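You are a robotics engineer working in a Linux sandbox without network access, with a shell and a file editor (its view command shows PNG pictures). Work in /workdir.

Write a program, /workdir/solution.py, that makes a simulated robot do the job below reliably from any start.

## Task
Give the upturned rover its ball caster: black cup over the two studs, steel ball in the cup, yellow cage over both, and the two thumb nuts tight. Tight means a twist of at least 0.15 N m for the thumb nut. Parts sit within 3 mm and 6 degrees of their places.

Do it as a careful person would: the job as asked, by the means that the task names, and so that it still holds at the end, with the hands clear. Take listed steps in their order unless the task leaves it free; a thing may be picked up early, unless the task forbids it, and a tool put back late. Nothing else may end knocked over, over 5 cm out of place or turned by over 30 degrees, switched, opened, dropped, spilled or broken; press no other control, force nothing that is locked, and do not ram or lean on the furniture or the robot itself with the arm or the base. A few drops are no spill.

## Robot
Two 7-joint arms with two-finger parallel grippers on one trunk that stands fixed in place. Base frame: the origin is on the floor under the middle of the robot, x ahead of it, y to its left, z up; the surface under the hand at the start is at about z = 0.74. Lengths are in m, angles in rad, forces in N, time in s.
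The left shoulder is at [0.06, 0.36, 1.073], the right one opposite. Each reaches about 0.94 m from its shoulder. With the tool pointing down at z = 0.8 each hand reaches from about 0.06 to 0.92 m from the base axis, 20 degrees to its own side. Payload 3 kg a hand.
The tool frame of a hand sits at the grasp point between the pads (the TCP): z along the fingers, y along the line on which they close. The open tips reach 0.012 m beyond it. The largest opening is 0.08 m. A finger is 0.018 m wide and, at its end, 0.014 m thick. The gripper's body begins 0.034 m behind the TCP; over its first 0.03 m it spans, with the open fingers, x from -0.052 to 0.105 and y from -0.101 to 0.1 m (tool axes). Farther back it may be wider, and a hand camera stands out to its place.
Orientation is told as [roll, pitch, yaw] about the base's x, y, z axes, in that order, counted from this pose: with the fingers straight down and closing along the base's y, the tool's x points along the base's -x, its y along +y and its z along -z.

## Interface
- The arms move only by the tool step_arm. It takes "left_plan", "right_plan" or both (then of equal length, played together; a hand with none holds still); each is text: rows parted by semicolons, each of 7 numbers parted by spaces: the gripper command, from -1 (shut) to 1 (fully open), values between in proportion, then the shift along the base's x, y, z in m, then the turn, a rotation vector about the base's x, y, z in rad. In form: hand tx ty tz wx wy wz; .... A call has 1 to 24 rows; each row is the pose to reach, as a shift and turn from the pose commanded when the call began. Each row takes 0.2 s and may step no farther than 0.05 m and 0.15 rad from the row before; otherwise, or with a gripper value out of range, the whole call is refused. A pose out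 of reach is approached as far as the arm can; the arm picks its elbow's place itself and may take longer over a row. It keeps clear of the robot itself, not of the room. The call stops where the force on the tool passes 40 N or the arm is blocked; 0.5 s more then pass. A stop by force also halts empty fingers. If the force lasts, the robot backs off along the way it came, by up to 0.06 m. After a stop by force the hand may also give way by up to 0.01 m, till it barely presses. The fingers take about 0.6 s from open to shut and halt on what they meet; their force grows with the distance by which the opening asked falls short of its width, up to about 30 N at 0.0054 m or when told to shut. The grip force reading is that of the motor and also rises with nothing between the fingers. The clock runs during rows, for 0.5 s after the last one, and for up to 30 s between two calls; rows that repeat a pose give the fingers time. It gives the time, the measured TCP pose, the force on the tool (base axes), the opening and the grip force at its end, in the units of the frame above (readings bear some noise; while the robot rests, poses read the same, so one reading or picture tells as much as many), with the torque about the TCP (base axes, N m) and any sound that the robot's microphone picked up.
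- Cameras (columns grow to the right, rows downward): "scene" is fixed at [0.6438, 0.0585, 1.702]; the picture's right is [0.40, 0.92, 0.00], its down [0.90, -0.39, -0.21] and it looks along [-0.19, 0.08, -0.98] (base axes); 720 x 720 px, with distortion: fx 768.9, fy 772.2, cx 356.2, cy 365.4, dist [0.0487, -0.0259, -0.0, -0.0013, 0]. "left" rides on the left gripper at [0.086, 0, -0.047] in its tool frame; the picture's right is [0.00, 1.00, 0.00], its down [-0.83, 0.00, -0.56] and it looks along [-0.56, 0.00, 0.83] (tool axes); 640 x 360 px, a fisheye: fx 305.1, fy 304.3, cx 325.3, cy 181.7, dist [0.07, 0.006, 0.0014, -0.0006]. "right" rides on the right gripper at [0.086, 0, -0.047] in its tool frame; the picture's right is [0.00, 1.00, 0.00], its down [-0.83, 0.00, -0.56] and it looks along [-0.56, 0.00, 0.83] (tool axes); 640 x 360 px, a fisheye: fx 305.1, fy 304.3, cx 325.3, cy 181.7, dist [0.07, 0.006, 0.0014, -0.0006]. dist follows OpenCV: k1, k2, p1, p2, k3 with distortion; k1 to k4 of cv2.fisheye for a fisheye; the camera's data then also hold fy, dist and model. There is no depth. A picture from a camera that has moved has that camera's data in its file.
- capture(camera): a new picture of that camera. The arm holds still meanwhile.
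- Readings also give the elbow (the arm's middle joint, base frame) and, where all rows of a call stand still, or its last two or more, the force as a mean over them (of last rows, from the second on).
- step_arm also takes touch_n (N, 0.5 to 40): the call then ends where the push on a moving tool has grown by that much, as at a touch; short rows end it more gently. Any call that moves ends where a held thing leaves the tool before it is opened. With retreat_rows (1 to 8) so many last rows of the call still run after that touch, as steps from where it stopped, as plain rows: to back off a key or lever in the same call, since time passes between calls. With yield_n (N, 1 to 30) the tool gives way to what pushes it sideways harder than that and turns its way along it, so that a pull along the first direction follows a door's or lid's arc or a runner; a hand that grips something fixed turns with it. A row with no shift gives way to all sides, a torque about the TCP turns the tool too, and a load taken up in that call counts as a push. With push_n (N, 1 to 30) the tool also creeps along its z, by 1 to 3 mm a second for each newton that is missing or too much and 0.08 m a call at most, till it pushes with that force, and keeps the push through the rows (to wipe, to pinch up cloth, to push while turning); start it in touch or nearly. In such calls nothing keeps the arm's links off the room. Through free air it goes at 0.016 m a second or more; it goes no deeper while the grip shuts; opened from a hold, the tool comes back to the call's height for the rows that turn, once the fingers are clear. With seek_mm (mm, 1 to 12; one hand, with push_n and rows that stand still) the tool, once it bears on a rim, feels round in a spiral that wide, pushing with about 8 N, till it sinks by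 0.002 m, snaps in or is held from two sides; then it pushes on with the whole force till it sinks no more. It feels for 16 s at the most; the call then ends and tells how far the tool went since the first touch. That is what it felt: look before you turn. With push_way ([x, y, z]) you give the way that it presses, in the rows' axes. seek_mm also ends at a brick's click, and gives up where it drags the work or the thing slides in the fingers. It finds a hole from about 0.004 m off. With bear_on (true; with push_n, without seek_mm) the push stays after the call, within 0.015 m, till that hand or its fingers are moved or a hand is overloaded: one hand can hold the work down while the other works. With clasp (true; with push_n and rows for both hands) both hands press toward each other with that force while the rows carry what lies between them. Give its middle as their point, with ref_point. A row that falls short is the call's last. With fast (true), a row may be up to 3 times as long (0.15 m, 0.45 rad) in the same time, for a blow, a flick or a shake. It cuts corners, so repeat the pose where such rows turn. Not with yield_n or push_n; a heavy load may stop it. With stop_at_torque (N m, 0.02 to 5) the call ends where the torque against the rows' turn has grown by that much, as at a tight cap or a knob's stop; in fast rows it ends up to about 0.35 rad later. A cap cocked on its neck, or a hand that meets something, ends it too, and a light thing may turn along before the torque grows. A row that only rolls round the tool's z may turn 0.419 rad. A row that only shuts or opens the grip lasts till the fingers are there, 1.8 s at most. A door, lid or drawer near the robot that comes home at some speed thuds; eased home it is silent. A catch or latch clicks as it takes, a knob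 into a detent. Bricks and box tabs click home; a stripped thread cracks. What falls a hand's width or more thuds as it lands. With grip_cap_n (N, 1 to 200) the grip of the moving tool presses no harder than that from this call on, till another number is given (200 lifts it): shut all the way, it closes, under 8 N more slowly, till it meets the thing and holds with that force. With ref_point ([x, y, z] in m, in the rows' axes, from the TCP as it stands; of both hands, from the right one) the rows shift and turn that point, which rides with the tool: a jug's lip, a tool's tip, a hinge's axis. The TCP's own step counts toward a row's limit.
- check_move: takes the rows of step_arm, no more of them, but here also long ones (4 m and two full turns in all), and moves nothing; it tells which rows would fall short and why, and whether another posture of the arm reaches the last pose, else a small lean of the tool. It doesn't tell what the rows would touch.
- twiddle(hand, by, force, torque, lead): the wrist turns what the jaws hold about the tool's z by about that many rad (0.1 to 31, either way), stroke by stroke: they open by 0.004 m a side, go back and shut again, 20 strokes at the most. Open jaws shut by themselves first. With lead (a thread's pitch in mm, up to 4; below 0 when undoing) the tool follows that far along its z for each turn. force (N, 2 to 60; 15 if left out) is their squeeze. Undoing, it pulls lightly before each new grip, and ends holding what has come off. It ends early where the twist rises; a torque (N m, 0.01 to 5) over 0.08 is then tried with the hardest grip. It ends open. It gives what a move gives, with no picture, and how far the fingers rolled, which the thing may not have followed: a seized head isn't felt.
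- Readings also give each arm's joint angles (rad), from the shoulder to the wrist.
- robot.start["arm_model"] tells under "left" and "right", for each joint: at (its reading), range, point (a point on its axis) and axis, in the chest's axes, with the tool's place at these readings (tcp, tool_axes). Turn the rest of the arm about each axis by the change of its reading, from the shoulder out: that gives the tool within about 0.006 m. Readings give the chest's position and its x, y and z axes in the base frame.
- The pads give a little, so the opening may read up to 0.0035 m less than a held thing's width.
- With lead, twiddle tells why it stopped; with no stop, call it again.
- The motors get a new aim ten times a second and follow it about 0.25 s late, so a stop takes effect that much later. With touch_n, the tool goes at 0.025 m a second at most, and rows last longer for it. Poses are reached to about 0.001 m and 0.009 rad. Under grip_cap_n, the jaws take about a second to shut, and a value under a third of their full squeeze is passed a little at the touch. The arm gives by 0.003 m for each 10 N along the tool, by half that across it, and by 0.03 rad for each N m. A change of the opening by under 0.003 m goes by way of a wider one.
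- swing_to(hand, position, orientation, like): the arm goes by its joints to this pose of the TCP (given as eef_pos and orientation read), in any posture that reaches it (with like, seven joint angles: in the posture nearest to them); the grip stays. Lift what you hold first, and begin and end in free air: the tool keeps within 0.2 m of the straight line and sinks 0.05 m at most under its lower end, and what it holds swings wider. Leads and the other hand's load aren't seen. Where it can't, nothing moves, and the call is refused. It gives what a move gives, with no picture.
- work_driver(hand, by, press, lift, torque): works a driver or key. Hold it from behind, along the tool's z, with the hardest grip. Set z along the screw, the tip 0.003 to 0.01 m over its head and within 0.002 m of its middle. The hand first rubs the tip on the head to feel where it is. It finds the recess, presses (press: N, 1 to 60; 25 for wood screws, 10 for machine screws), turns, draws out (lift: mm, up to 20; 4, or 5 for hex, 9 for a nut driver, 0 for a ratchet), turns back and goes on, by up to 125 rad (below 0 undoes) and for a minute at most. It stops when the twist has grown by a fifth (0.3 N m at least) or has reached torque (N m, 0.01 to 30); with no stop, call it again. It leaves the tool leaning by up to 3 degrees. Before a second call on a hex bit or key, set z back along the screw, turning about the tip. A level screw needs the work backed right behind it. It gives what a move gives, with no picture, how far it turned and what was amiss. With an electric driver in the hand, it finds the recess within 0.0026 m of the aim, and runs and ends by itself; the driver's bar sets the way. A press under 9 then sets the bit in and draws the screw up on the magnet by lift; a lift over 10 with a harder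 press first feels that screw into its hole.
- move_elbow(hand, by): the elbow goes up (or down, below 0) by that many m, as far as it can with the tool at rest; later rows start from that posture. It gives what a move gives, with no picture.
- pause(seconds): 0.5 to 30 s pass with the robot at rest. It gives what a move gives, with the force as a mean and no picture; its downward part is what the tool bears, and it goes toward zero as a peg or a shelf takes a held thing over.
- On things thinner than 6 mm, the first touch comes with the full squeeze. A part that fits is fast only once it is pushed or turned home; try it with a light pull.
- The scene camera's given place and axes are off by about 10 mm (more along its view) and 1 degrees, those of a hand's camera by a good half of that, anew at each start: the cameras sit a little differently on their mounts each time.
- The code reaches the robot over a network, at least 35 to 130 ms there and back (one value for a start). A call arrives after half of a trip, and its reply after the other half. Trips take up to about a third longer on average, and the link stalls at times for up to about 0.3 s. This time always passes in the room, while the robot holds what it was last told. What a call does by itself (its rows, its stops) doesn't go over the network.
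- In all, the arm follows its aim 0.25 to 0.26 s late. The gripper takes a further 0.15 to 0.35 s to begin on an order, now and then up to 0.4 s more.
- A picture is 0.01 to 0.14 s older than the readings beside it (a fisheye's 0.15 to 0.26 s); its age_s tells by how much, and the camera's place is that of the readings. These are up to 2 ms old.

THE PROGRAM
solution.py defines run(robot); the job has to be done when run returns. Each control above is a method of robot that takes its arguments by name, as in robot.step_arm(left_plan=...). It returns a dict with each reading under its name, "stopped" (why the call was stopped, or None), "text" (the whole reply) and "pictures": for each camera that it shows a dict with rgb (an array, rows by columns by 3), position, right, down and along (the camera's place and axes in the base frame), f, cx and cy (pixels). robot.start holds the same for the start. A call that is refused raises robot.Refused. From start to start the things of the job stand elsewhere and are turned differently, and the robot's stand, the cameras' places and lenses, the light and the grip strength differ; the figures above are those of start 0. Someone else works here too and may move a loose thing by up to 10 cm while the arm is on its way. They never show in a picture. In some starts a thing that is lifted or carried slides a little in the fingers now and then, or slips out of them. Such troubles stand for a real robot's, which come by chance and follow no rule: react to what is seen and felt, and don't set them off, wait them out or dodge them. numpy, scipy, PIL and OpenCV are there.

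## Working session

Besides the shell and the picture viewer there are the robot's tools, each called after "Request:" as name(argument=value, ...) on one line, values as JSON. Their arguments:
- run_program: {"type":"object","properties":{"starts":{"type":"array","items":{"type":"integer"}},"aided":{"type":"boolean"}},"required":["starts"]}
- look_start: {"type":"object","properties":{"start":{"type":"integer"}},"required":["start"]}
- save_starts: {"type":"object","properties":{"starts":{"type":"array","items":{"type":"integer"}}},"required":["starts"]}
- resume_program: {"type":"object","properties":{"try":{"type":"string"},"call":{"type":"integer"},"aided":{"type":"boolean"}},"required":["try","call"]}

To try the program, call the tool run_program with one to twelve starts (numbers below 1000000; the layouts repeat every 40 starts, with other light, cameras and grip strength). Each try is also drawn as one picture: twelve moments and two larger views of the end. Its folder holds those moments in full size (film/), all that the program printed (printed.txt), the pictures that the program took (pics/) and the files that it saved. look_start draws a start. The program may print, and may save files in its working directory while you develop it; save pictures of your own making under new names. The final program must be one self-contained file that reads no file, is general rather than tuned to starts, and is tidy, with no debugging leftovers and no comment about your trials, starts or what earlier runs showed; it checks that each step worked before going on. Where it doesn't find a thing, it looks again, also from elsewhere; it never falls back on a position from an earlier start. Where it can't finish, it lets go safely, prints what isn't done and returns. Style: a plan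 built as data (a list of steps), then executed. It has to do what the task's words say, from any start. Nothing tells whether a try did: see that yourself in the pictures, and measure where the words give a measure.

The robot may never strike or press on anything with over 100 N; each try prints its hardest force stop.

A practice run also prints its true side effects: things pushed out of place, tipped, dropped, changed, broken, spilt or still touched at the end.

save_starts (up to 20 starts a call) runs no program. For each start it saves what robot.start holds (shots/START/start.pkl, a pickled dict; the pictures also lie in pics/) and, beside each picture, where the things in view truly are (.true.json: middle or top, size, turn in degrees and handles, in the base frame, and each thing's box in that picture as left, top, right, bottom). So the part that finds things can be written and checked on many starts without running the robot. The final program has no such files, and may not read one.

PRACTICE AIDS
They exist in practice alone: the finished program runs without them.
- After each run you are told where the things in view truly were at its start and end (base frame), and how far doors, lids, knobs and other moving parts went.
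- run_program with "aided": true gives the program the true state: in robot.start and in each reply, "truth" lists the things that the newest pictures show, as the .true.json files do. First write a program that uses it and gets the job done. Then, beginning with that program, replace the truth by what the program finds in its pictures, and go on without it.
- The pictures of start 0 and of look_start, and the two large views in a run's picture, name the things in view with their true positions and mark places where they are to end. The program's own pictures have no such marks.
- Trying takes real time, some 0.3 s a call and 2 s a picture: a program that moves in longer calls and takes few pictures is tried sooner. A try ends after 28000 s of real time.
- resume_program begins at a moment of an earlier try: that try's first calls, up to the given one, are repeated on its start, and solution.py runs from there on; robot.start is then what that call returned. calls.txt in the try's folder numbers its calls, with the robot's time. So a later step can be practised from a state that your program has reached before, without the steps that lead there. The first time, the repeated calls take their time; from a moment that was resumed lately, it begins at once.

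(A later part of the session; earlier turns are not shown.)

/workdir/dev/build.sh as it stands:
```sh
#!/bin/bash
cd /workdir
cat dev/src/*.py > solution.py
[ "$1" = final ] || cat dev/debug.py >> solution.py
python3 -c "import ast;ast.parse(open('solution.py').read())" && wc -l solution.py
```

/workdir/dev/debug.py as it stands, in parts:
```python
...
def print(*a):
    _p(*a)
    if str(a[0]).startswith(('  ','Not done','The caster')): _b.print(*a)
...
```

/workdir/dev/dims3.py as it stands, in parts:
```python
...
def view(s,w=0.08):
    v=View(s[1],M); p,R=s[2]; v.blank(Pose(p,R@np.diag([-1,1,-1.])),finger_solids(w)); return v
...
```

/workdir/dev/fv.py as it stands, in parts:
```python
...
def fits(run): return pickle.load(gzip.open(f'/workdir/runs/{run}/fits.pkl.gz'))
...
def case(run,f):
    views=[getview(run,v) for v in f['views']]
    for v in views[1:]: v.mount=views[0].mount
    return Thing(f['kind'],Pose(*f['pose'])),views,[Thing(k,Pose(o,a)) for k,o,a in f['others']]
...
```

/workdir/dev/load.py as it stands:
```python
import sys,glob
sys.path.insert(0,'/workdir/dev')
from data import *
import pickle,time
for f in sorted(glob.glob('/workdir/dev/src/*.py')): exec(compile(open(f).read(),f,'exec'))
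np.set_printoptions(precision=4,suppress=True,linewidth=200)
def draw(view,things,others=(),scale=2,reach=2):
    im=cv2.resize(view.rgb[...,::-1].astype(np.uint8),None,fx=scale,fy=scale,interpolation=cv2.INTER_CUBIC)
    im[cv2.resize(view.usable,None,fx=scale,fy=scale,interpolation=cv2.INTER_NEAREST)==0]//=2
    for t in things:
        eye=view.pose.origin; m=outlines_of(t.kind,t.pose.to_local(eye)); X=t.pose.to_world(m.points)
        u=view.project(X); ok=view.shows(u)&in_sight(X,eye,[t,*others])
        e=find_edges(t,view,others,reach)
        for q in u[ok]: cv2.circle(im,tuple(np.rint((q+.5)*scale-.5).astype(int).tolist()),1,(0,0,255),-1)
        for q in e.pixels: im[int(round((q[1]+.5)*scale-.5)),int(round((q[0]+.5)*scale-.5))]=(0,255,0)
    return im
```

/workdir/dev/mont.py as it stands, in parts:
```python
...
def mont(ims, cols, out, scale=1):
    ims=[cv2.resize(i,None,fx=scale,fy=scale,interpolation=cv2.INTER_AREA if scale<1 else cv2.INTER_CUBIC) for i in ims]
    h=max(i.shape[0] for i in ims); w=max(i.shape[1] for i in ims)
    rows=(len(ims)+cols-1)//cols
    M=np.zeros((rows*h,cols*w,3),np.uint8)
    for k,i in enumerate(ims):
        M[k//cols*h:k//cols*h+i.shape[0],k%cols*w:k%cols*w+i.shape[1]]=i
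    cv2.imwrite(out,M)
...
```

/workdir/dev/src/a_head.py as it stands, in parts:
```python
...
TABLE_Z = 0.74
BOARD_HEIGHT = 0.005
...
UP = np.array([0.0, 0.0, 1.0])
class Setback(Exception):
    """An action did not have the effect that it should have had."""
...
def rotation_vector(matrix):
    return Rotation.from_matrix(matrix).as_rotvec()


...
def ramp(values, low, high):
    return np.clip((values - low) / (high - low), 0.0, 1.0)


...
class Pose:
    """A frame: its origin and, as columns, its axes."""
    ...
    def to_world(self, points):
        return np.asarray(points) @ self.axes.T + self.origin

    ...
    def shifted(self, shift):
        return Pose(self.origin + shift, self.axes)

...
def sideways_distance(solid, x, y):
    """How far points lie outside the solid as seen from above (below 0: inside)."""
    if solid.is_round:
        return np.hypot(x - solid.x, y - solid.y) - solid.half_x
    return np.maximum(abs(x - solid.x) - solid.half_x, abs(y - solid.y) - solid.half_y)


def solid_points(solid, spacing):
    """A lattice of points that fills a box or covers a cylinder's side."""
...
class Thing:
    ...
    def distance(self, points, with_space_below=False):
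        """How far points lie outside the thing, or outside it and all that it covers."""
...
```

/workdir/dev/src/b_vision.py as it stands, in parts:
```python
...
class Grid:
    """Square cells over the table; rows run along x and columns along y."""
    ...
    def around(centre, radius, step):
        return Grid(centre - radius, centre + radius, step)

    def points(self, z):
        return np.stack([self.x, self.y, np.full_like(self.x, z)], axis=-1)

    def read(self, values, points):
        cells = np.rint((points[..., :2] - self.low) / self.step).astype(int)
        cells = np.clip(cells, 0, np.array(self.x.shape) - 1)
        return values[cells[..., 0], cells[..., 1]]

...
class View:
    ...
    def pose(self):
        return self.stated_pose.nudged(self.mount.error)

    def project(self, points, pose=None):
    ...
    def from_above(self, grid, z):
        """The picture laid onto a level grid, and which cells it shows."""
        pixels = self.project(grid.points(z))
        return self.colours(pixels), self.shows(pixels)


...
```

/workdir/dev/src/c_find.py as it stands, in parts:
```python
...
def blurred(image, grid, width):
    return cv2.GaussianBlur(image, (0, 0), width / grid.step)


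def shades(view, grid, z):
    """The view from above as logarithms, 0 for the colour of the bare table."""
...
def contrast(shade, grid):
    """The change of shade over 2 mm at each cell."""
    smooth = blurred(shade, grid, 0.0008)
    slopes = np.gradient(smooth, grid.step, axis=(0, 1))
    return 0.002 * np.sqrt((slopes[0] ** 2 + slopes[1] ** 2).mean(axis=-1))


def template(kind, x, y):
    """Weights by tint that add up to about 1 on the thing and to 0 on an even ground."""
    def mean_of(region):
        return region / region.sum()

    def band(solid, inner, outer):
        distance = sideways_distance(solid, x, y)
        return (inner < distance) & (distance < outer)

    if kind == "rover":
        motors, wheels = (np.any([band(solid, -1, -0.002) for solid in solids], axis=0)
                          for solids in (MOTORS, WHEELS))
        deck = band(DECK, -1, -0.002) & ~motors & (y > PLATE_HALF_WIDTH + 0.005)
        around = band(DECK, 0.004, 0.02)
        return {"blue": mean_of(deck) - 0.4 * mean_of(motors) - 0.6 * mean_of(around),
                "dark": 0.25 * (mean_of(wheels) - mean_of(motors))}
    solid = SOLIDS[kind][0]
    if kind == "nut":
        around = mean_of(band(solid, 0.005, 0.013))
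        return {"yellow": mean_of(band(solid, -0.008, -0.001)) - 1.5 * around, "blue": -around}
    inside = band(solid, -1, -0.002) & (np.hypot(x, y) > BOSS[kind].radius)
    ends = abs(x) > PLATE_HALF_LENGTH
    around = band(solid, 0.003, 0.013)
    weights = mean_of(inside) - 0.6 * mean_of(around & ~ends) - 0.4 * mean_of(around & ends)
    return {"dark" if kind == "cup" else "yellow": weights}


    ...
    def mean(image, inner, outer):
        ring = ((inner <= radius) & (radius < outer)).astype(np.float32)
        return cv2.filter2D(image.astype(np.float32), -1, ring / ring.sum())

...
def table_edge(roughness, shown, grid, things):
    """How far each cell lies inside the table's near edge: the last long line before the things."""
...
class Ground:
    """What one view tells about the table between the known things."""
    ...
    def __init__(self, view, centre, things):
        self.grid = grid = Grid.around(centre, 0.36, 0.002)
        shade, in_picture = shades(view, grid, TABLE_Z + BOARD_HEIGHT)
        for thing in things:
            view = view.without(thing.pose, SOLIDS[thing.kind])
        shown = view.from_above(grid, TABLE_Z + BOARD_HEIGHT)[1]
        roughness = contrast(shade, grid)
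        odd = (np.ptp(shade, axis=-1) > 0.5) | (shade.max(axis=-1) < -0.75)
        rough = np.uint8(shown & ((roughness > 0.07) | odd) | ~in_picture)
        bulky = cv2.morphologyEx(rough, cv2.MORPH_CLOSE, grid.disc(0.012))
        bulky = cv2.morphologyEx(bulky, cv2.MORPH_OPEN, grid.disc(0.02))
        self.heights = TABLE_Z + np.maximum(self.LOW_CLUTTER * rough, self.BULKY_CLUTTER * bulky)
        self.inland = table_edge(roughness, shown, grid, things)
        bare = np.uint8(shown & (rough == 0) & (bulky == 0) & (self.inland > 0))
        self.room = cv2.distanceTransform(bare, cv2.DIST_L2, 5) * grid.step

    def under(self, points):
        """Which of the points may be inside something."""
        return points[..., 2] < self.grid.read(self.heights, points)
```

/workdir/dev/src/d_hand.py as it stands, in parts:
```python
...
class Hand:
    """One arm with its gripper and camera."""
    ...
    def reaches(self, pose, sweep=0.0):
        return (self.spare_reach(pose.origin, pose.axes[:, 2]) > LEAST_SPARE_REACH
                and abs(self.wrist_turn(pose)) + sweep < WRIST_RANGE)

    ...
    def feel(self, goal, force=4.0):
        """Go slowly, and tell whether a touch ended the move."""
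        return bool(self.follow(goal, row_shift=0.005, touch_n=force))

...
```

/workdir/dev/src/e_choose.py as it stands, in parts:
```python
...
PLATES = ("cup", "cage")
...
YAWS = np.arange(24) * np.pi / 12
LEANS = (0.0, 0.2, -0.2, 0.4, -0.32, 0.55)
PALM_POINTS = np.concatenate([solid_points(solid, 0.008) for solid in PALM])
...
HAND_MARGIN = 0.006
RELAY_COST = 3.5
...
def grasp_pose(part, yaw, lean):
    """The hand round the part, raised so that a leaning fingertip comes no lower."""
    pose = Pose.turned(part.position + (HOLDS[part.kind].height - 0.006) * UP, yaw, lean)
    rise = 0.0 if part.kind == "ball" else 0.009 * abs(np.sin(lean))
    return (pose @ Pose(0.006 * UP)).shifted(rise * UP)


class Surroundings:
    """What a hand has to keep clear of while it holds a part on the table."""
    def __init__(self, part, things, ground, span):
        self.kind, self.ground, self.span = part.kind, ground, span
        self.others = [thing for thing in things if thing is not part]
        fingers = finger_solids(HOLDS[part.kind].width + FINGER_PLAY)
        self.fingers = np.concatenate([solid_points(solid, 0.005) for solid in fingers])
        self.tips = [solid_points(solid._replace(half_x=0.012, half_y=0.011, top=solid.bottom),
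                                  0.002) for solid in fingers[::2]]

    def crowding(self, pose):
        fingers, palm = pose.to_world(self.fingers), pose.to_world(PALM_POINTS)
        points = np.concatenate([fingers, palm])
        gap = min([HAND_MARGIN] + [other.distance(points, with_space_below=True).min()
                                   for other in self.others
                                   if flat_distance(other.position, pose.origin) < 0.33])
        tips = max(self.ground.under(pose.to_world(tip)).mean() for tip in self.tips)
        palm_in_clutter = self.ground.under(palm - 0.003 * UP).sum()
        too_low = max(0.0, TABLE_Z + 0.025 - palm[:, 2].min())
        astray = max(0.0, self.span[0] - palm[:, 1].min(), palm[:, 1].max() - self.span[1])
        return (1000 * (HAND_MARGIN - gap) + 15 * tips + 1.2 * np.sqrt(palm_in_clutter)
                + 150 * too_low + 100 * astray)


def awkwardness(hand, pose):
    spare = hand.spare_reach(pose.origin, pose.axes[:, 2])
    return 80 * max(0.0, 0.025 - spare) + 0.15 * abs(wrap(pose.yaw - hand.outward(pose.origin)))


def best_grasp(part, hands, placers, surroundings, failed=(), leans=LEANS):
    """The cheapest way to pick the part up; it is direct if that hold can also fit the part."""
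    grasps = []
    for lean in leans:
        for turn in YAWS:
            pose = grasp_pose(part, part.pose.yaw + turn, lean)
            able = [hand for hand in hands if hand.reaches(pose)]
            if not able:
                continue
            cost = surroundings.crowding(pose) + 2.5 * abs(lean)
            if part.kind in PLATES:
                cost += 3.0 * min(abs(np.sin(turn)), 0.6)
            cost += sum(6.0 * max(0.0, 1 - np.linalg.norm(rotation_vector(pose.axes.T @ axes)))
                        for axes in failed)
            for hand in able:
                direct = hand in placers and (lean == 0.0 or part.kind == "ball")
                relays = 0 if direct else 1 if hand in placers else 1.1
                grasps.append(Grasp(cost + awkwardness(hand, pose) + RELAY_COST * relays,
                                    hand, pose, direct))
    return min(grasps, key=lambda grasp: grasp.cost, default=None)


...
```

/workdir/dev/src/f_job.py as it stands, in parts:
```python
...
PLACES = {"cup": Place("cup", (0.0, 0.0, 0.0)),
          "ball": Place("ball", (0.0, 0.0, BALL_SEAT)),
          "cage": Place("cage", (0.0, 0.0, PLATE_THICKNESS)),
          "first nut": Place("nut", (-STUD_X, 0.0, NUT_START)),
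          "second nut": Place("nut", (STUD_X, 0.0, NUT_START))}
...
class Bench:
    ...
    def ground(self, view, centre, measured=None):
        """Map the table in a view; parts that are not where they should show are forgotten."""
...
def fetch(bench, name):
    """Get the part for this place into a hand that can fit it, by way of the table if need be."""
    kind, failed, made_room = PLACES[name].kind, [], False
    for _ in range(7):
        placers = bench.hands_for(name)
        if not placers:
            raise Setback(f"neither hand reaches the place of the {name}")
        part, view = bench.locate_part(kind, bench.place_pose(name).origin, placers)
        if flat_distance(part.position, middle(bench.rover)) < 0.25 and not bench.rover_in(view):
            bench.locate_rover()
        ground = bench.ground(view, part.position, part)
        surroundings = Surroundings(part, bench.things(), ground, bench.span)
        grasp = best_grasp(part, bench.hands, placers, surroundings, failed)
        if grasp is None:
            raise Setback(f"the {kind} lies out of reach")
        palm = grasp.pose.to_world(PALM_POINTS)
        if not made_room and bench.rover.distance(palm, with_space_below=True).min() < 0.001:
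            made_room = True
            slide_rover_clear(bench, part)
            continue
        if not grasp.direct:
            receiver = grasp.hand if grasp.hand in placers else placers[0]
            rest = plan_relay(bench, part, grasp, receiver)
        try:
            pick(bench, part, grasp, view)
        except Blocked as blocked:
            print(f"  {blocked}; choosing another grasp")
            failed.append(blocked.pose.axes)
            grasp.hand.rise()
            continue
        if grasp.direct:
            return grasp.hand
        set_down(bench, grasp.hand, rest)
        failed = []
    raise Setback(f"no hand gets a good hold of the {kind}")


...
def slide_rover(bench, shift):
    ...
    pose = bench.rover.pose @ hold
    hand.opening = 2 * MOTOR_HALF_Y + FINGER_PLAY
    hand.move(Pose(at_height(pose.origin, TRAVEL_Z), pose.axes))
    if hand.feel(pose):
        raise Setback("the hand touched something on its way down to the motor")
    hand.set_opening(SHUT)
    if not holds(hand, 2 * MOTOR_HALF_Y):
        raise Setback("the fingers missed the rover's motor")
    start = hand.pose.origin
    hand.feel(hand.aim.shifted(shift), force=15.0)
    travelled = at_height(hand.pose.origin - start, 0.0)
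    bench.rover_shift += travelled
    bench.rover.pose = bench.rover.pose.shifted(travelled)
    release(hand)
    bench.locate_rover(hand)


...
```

```bash
cd /workdir; sed -n '473,481p;500,504p;526,529p' runs/014_start6/calls_log.txt | cut -c1-250; grep -n "touch_n': 15" runs/014_start6/calls_log.txt | cut -c1-220
```

```text
#473 t=886.3 step_arm {} right rows=4 p=[0.7413, -0.1319, 0.9772] o=[-0.004, 0.192, 0.323] F=[-1.0, 0.5, -0.2] T=[-0.01, 0.0, 0.01] w=0.009 []
#474 t=887.3 pause {'seconds': 0.5} []
#475 t=887.3 capture {'camera': 'right'} 
#476 t=889.4 step_arm {} right rows=4 p=[0.6947, -0.0808, 0.8812] o=[0.0, -0.002, 0.141] F=[0.3, 0.9, -0.3] T=[0.0, 0.02, 0.0] w=0.0511 []
#477 t=893.0 step_arm {'touch_n': 4.0} right rows=15 p=[0.694, -0.0823, 0.809] o=[0.0, 0.0, 0.145] F=[0.4, -0.2, 1.0] T=[-0.01, 0.01, -0.01] w=0.0511 []
#478 t=894.1 step_arm {} right rows=1 p=[0.6941, -0.0838, 0.8091] o=[-0.002, -0.002, 0.14] F=[0.7, -2.0, 0.7] T=[-0.16, 0.07, -0.08] w=0.044 []
#479 t=895.2 step_arm {'touch_n': 15.0} right rows=14 p=[0.6955, -0.0799, 0.8091] o=[0.0, 0.0, 0.145] F=[2.2, 3.7, -0.2] T=[-0.33, 0.27, 0.24] w=0.044 ["stopped in row 3 (right hand): the force on the tool changed by as much as was asked; the command
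#480 t=896.4 step_arm {} right rows=1 p=[0.696, -0.0817, 0.809] o=[0.0, 0.0, 0.145] F=[0.0, -0.8, 0.8] T=[-0.01, -0.03, 0.01] w=0.0517 []
#481 t=897.7 step_arm {} right rows=3 p=[0.695, -0.0809, 0.8803] o=[0.0, 0.0, 0.145] F=[-0.4, 0.0, -0.4] T=[-0.03, -0.01, 0.02] w=0.0517 []
#500 t=922.7 step_arm {} right rows=4 p=[0.6977, -0.0716, 0.879] o=[0.002, 0.0, 0.141] F=[-0.3, -0.3, -0.8] T=[-0.02, 0.0, 0.01] w=0.0521 []
#501 t=927.0 step_arm {'touch_n': 4.0} right rows=15 p=[0.6976, -0.0719, 0.8093] o=[0.002, -0.002, 0.141] F=[-0.6, 0.4, 0.4] T=[-0.02, 0.01, 0.03] w=0.0521 []
#502 t=928.7 step_arm {} right rows=1 p=[0.698, -0.0732, 0.8093] o=[-0.002, -0.002, 0.138] F=[0.8, -3.3, 1.0] T=[-0.03, -0.16, 0.0] w=0.0441 []
#503 t=929.8 step_arm {'touch_n': 15.0} right rows=13 p=[0.6989, -0.07, 0.8091] o=[0.0, 0.003, 0.14] F=[-1.6, -0.1, 0.4] T=[0.12, -0.24, 0.36] w=0.0441 ["stopped in row 3 (right hand): the force on the tool changed by as much as was asked; the comman
#504 t=930.9 step_arm {} right rows=1 p=[0.6992, -0.0711, 0.8091] o=[0.002, -0.004, 0.14] F=[-0.5, 0.1, -0.3] T=[-0.02, -0.02, -0.02] w=0.0521 []
#526 t=959.9 step_arm {'touch_n': 4.0} right rows=15 p=[0.6997, -0.0648, 0.8081] o=[0.002, -0.002, 0.139] F=[0.5, 0.0, 0.0] T=[0.02, -0.01, 0.01] w=0.0519 []
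#527 t=961.6 step_arm {} right rows=1 p=[0.6998, -0.0655, 0.8083] o=[0.0, -0.004, 0.138] F=[0.4, -3.8, 0.0] T=[0.06, 0.13, 0.07] w=0.0439 []
#528 t=963.1 step_arm {'touch_n': 15.0} right rows=12 p=[0.7092, -0.0569, 0.8079] o=[0.002, 0.002, 0.141] F=[0.4, 2.7, -0.4] T=[0.14, -0.31, 0.41] w=0.0438 ["stopped in row 5 (right hand): the force on the tool changed by as much as was asked; the co
#529 t=964.6 step_arm {} right rows=1 p=[0.7096, -0.0577, 0.808] o=[0.002, 0.002, 0.141] F=[-0.3, 0.2, -0.2] T=[0.03, 0.02, 0.0] w=0.052 []
28:#28 t=44.3 step_arm {'touch_n': 15.0} right rows=16 p=[0.6961, -0.0849, 0.8081] o=[0.0, 0.0, 0.155] F=[0.2, 2.8, 1.6] T=[-0.21, 0.23, 0.23] w=0.0438 []
479:#479 t=895.2 step_arm {'touch_n': 15.0} right rows=14 p=[0.6955, -0.0799, 0.8091] o=[0.0, 0.0, 0.145] F=[2.2, 3.7, -0.2] T=[-0.33, 0.27, 0.24] w=0.044 ["stopped in row 3 (right hand): the force on the tool changed by
491:#491 t=912.6 step_arm {'touch_n': 15.0} right rows=14 p=[0.6973, -0.0744, 0.8086] o=[0.002, 0.002, 0.14] F=[-1.3, 0.4, 0.2] T=[-0.01, -0.35, -0.06] w=0.0441 ["stopped in row 3 (right hand): the force on the tool chan
503:#503 t=929.8 step_arm {'touch_n': 15.0} right rows=13 p=[0.6989, -0.07, 0.8091] o=[0.0, 0.003, 0.14] F=[-1.6, -0.1, 0.4] T=[0.12, -0.24, 0.36] w=0.0441 ["stopped in row 3 (right hand): the force on the tool changed b
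517:#517 t=947.5 step_arm {'touch_n': 15.0} right rows=12 p=[0.6997, -0.0669, 0.8089] o=[0.0, 0.005, 0.136] F=[1.4, 0.7, 0.8] T=[0.06, -0.3, -0.18] w=0.0438 ["stopped in row 2 (right hand): the force on the tool changed 
528:#528 t=963.1 step_arm {'touch_n': 15.0} right rows=12 p=[0.7092, -0.0569, 0.8079] o=[0.002, 0.002, 0.141] F=[0.4, 2.7, -0.4] T=[0.14, -0.31, 0.41] w=0.0438 ["stopped in row 5 (right hand): the force on the tool chang
540:#540 t=980.0 step_arm {'touch_n': 15.0} right rows=10 p=[0.7251, -0.0439, 0.809] o=[0.0, 0.007, 0.134] F=[0.2, 2.4, 0.4] T=[-0.33, -0.25, 0.07] w=0.0439 ["stopped in row 6 (right hand): the force on the tool changed 
554:#554 t=999.3 step_arm {'touch_n': 15.0} right rows=6 p=[0.7482, -0.0297, 0.8083] o=[0.0, 0.009, 0.127] F=[-0.8, -1.5, 1.5] T=[-0.28, 0.22, -0.24] w=0.0437 ["stopped in row 6 (right hand): the force on the tool change
```

View /workdir/runs/014_start6/film.png

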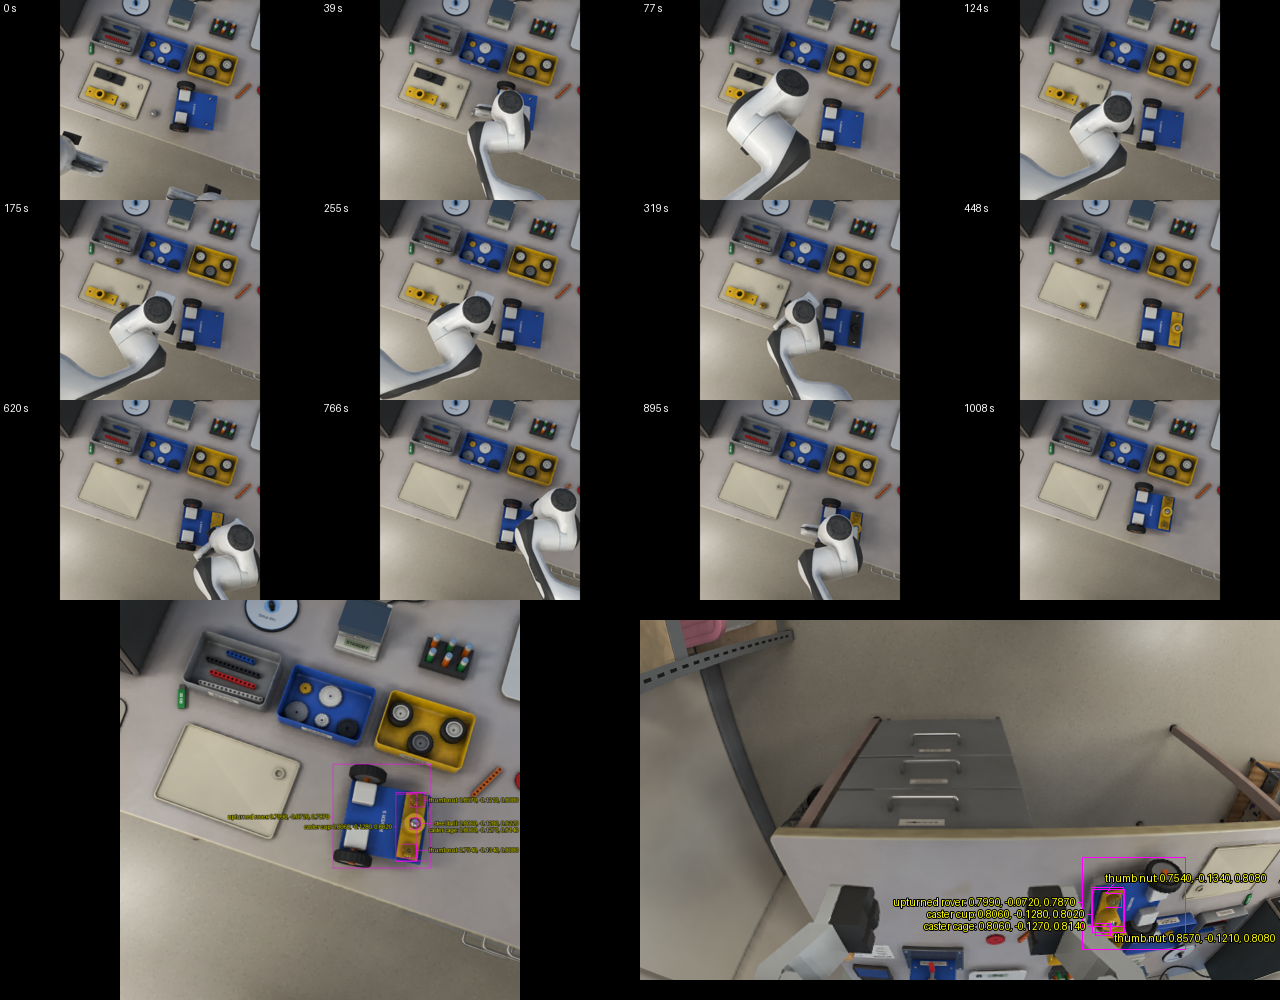

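```bash
cd /workdir/dev; cat > t15.py <<'E'
from fv import *
class R: start={f'{n}_{k}':v for n in('left','right') for k,v in (('eef_pos',[.4,0,1]),('orientation',[0,0,0]))}
H={n:Hand(R,n) for n in('left','right')}
def parts(S,pose):
    fingers, palm = pose.to_world(S.fingers), pose.to_world(PALM_POINTS); points=np.concatenate([fingers,palm])
    gap=min([HAND_MARGIN]+[o.distance(points,with_space_below=True).min() for o in S.others])
    tips=max(S.ground.under(pose.to_world(t)).mean() for t in S.tips)
    return f"gap {1000*(HAND_MARGIN-gap):.1f} tips {15*tips:.1f} palm {1.2*np.sqrt(S.ground.under(palm-.003*UP).sum()):.1f}"
def gmap(G,view,pose=None):
    col,_=view.from_above(G.grid,.745); im=col[...,::-1].astype(np.uint8).copy()
    h=G.heights-TABLE_Z
    im[(h>.005)&(h<.02)]=im[(h>.005)&(h<.02)]//2+np.uint8([0,100,0]); im[h>.02]=im[h>.02]//2+np.uint8([0,0,120])
    im[abs(G.inland)<.001]=255
    im=cv2.resize(im,None,fx=2,fy=2,interpolation=cv2.INTER_NEAREST)
    if pose:
        for q in pose.to_world(PALM_POINTS):
            c=(q[:2]-G.grid.low)/G.grid.step*2; cv2.circle(im,(int(c[1]),int(c[0])),0,(255,255,0))
    return im[::-1,::-1].copy()
if __name__=='__main__':
  ims=[]
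  for run,tags in (('014_start6',('112r','380r','416r')),('014_start0',None)):
    for f in fits(run):
        if f['who2']=='examine' and f['kind']!='rover' and (f['views'][0][0] in tags if tags else f['kind']=='nut'):
            t,views,o=case(run,f); t.pose=Pose(*f['out']); G=Ground(views[0],t.position,[t]+o); S=Surroundings(t,o,G,(-1,1))
            h=H['right' if f['views'][0][0][-1]=='r' else 'left']; L=[]
            for turn in YAWS:
                p=grasp_pose(t,t.pose.yaw+turn,0.0)
                if h.reaches(p): L.append((S.crowding(p)+awkwardness(h,p)+(3*min(abs(np.sin(turn)),.6) if t.kind in PLATES else 0),turn,p))
            L.sort(key=lambda x:x[0]); print(run,f['views'][0][0],t.kind,t.position)
            for c,turn,p in L[:3]: print(f"   {c:.1f} turn {turn:.2f} awk {awkwardness(h,p):.1f}",parts(S,p))
            ims.append(gmap(G,views[0],L[0][2] if L else None)[130:-130,130:-130])
  mont(ims[:6],3,'/tmp/a.png')
E
python3 t15.py
```

```text
014_start6 112r cup [0.6967 0.0382 0.7396]
   4.2 turn 5.24 awk 0.0 gap 2.4 tips 0.0 palm 0.0
   4.6 turn 2.09 awk 0.4 gap 2.4 tips 0.0 palm 0.0
   6.9 turn 3.67 awk 0.2 gap 5.0 tips 0.2 palm 0.0
014_start6 380r cage [0.7358 0.0651 0.7388]
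014_start6 416r cage [ 0.8046 -0.3366  0.7391]
   0.4 turn 0.00 awk 0.2 gap 0.0 tips 0.2 palm 0.0
   0.4 turn 3.14 awk 0.2 gap 0.0 tips 0.2 palm 0.0
   1.1 turn 6.02 awk 0.2 gap 0.0 tips 0.2 palm 0.0
014_start0 134l nut [0.5241 0.1534 0.7421]
   4.0 turn 4.71 awk 0.2 gap 0.0 tips 3.9 palm 0.0
   7.0 turn 4.97 awk 0.1 gap 0.0 tips 6.8 palm 0.0
   9.3 turn 5.24 awk 0.1 gap 0.0 tips 9.2 palm 0.0
014_start0 314l nut [0.4835 0.3599 0.7417]
   5.3 turn 5.24 awk 0.2 gap 0.0 tips 5.2 palm 0.0
   5.5 turn 0.00 awk 0.0 gap 0.0 tips 5.5 palm 0.0
   5.7 turn 1.05 awk 0.2 gap 0.0 tips 5.5 palm 0.0
014_start0 331l nut [0.4834 0.3598 0.7415]
   4.8 turn 2.36 awk 0.2 gap 0.0 tips 4.6 palm 0.0
   4.9 turn 5.50 awk 0.3 gap 0.0 tips 4.6 palm 0.0
   5.0 turn 6.02 awk 0.2 gap 0.0 tips 4.8 palm 0.0
014_start0 348l nut [0.4834 0.36   0.7415]
   5.3 turn 3.93 awk 0.2 gap 0.0 tips 5.1 palm 0.0
   5.7 turn 0.00 awk 0.2 gap 0.0 tips 5.5 palm 0.0
   5.8 turn 3.40 awk 0.2 gap 0.0 tips 5.5 palm 0.0
```

View /tmp/a.png

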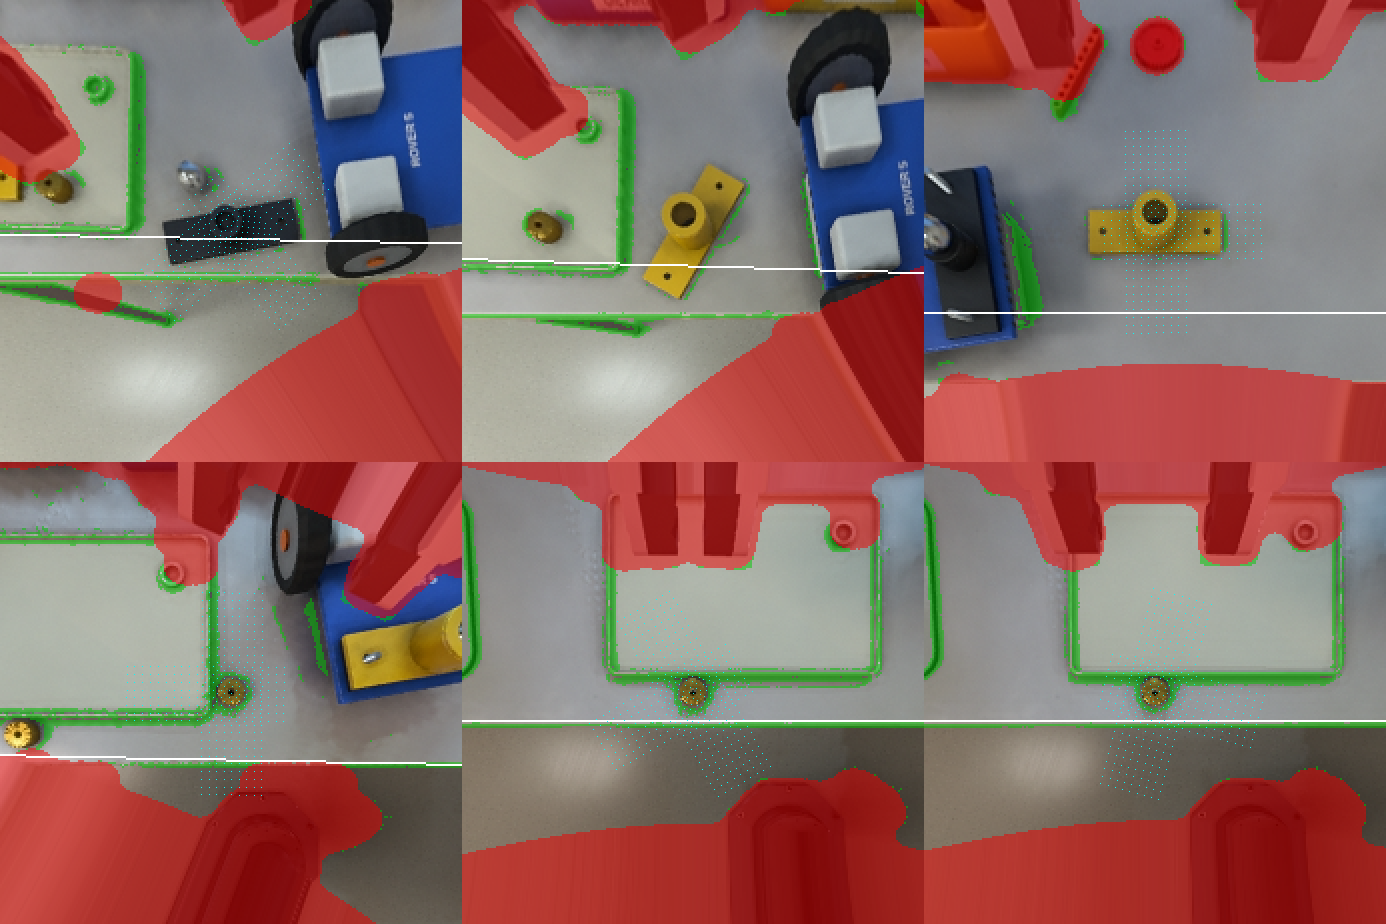

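```bash
cd /workdir/dev; python3 - <<'E'
p='src/e_choose.py'; s=open(p).read()
s=s.replace('''        self.tips = [solid_points(solid._replace(half_x=0.012, half_y=0.011, top=solid.bottom),
                                  0.002) for solid in fingers[::2]]
''','''        sole = fingers[0]._replace(half_x=0.012, half_y=0.011, top=fingers[0].bottom)
        self.tips = np.array([solid_points(sole, 0.002) * (1, side, 1) for side in (-1, 1)])
        self.weights = ramp(-sideways_distance(sole, *self.tips[1, :, :2].T), 0.0, 0.006) ** 2
''')
s=s.replace('''        tips = max(self.ground.under(pose.to_world(tip)).mean() for tip in self.tips)
''','''        tips = np.average(self.ground.under(pose.to_world(self.tips)), 1, self.weights).max()
''')
s=s.replace('''def best_grasp(part, hands, placers, surroundings, failed=(), leans=LEANS):''','''def best_grasp(part, hands, placers, surroundings, failed=(), relay_cost=RELAY_COST, leans=LEANS):''')
s=s.replace('''            cost += sum(6.0 * max(0.0, 1 - np.linalg.norm(rotation_vector(pose.axes.T @ axes)))
                        for axes in failed)
''','''            for other in failed:
                cost += 3.0 * ramp(abs(pose.axes[:, 1] @ other.axes[:, 1]), 0.7, 1.0)
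                cost += 3.0 * ramp(pose.axes[:, 0] @ other.axes[:, 0], 0.7, 1.0)
''')
s=s.replace("awkwardness(hand, pose) + RELAY_COST * relays","awkwardness(hand, pose) + relay_cost * relays")
open(p,'w').write(s)
p='src/f_job.py'; s=open(p).read()
s=s.replace('''    kind, failed, made_room = PLACES[name].kind, [], False
''','''    kind, failed, made_room, relay_cost = PLACES[name].kind, [], False, RELAY_COST
''')
s=s.replace("best_grasp(part, bench.hands, placers, surroundings, failed)","best_grasp(part, bench.hands, placers, surroundings, failed, relay_cost)")
s=s.replace("failed.append(blocked.pose.axes)","failed.append(blocked.pose)")
s=s.replace('''        failed = []
    raise Setback(f"no hand''','''        failed, relay_cost = [], relay_cost + RELAY_COST
    raise Setback(f"no hand''')
s=s.replace('''    start = hand.pose.origin
    hand.feel(hand.aim.shifted(shift), force=15.0)
''','''    start, goal = hand.pose.origin, hand.pose.shifted(shift + 0.001 * UP)
    for _ in range(3):
        if not hand.feel(goal, force=25.0):
            break
''')
open(p,'w').write(s)
p='t15.py'; s=open(p).read()
s=s.replace("tips=max(S.ground.under(pose.to_world(t)).mean() for t in S.tips)","tips=np.average(S.ground.under(pose.to_world(S.tips)),1,S.weights).max()")
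open(p,'w').write(s)
E
python3 t15.py | tail -16; ./build.sh
```

```text
014_start0 134l nut [0.5241 0.1534 0.7421]
   3.7 turn 4.71 awk 0.2 gap 0.0 tips 3.5 palm 0.0
   5.6 turn 4.97 awk 0.1 gap 0.0 tips 5.5 palm 0.0
   10.6 turn 5.24 awk 0.1 gap 0.0 tips 10.5 palm 0.0
014_start0 314l nut [0.4835 0.3599 0.7417]
   4.0 turn 0.00 awk 0.0 gap 0.0 tips 4.0 palm 0.0
   4.2 turn 4.97 awk 0.2 gap 0.0 tips 4.0 palm 0.0
   4.5 turn 3.14 awk 0.5 gap 0.0 tips 4.0 palm 0.0
014_start0 331l nut [0.4834 0.3598 0.7415]
   3.4 turn 6.02 awk 0.2 gap 0.0 tips 3.2 palm 0.0
   3.4 turn 2.36 awk 0.2 gap 0.0 tips 3.2 palm 0.0
   3.5 turn 5.50 awk 0.3 gap 0.0 tips 3.2 palm 0.0
014_start0 348l nut [0.4834 0.36   0.7415]
   4.1 turn 3.67 awk 0.2 gap 0.0 tips 3.9 palm 0.0
   4.6 turn 4.97 awk 0.0 gap 0.0 tips 4.6 palm 0.0
   5.0 turn 3.40 awk 0.2 gap 0.0 tips 4.7 palm 0.0
1780 solution.py
```

```bash
cd /workdir/dev; python3 - <<'E'
from fv import *
ims=[]
for run,tags in (('014_start0',('134l','314l')),('014_start1',None),('014_start5',None)):
    for f in fits(run):
        if f['who2']=='examine' and f['kind']=='nut' and (not tags or f['views'][0][0] in tags):
            t,views,o=case(run,f); t.pose=Pose(*f['out']); g=Grid.around(t.position,.05,.001)
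            sh,_=shades(views[0],g,.745); col,_=views[0].from_above(g,.745)
            g2=Grid.around(t.position,.05,.002); sh2,_=shades(views[0],g2,.745); r=contrast(sh2,g2)
            lap=abs(blurred(sh,g,.0008)-blurred(sh,g,.002)).mean(-1)
            ims+= [cv2.resize(col[::-1,::-1,::-1].astype(np.uint8),(300,300),interpolation=cv2.INTER_CUBIC),cv2.resize(cv2.applyColorMap(np.uint8(np.clip(r/.3,0,1)*255)[::-1,::-1],cv2.COLORMAP_JET),(300,300),interpolation=0),cv2.resize(cv2.applyColorMap(np.uint8(np.clip(lap/.1,0,1)*255)[::-1,::-1],cv2.COLORMAP_JET),(300,300),interpolation=0)]
mont(ims[:18],6,'/tmp/a.png')
E
```

```text
(no output)
```

View /tmp/a.png

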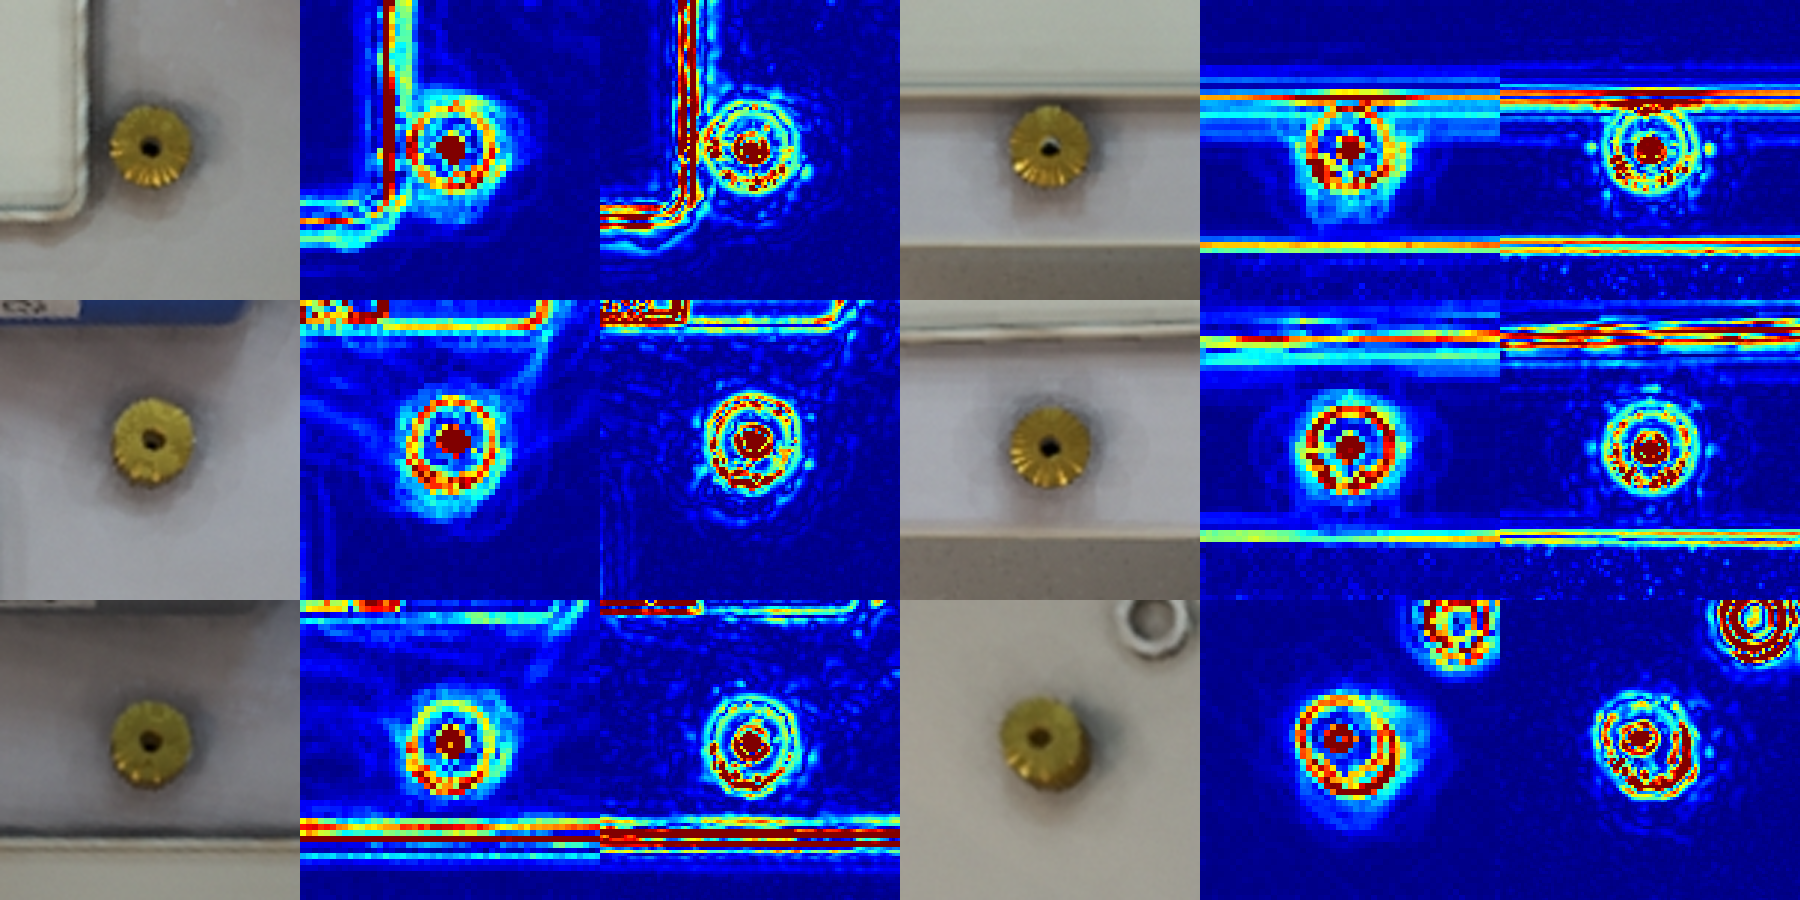

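```bash
cd /workdir/dev; python3 - <<'E'
p='src/c_find.py'; s=open(p).read()
s=s.replace('''        self.inland = table_edge(''','''        self.certainty = np.maximum(ramp(sharpness(view, grid), 0.0, 0.08) ** 2, odd | (bulky > 0))
        self.inland = table_edge(''')
s=s.replace('''        """Which of the points may be inside something."""
        return points[..., 2] < self.grid.read(self.heights, points)
''','''        """How likely points are to be inside something rather than in a soft shadow or in air."""
        inside = points[..., 2] < self.grid.read(self.heights, points)
        return inside * np.maximum(0.1, self.grid.read(self.certainty, points))
''')
s=s.replace('''def template(kind''','''def sharpness(view, grid):
    """How much fine detail the picture has at each cell of the table."""
    shade = np.log(view.rgb + 12.0)
    detail = abs(cv2.GaussianBlur(shade, (0, 0), 0.9) - cv2.GaussianBlur(shade, (0, 0), 2.2))
    detail = cv2.dilate(detail.mean(axis=2), np.ones((3, 3)))
    pixels = view.project(grid.points(TABLE_Z + BOARD_HEIGHT)).astype(np.float32)
    return cv2.remap(detail, pixels[..., 0], pixels[..., 1], cv2.INTER_LINEAR)


def template(kind''')
open(p,'w').write(s)
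p='src/e_choose.py'; s=open(p).read()
s=s.replace('''        self.weights = ramp(-sideways_distance(sole, *self.tips[1, :, :2].T), 0.0, 0.006) ** 2
''','')
s=s.replace("np.average(self.ground.under(pose.to_world(self.tips)), 1, self.weights).max()","self.ground.under(pose.to_world(self.tips)).mean(axis=1).max()")
s=s.replace("+ 15 * tips +","+ 22 * tips +")
s=s.replace("sole = fingers[0]._replace(half_x=0.012, half_y=0.011,","sole = fingers[0]._replace(half_x=0.011, half_y=0.010,")
open(p,'w').write(s)
p='t15.py'; s=open(p).read()
s=s.replace("np.average(S.ground.under(pose.to_world(S.tips)),1,S.weights).max()","S.ground.under(pose.to_world(S.tips)).mean(1).max()").replace("15*tips","22*tips")
s=s.replace("L.sort(key","print('      ',np.round([x[0] for x in L],0)); L.sort(key")
open(p,'w').write(s)
E
python3 t15.py | tail -20; ./build.sh
```

```text
       [25. 26. 27. 22. 18. 14. 23. 24. 25. 26. 27. 22. 18. 14.  1.  3.  7. 10. 14. 22.]
014_start0 134l nut [0.5241 0.1534 0.7421]
   0.7 turn 4.71 awk 0.2 gap 0.0 tips 0.5 palm 0.0
   3.0 turn 4.97 awk 0.1 gap 0.0 tips 2.8 palm 0.0
   7.4 turn 5.24 awk 0.1 gap 0.0 tips 7.3 palm 0.0
       [1. 5. 7. 8. 7. 6. 5. 2. 5. 8. 9. 7. 6. 5. 5. 6. 9. 7. 4.]
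014_start0 314l nut [0.4835 0.3599 0.7417]
   1.2 turn 0.00 awk 0.0 gap 0.0 tips 1.2 palm 0.0
   1.7 turn 3.14 awk 0.5 gap 0.0 tips 1.2 palm 0.0
   4.5 turn 6.02 awk 0.0 gap 0.0 tips 4.4 palm 0.0
       [ 7.  9.  8.  6.  1.  5.  8.  9.  7.  6.  5.  2.  6.  9. 10.  7.  6.  5.  6.]
014_start0 331l nut [0.4834 0.3598 0.7415]
   1.4 turn 1.05 awk 0.0 gap 0.0 tips 1.4 palm 0.0
   1.9 turn 4.19 awk 0.5 gap 0.0 tips 1.4 palm 0.0
   4.9 turn 5.76 awk 0.2 gap 0.0 tips 4.7 palm 0.0
       [6. 5. 2. 4. 7. 8. 7. 6. 5. 5. 5. 6. 5. 3. 1. 4. 7. 8. 6.]
014_start0 348l nut [0.4834 0.36   0.7415]
   1.2 turn 4.97 awk 0.0 gap 0.0 tips 1.2 palm 0.0
   1.7 turn 1.83 awk 0.5 gap 0.0 tips 1.2 palm 0.0
   3.3 turn 4.71 awk 0.0 gap 0.0 tips 3.3 palm 0.0
1790 solution.py
```

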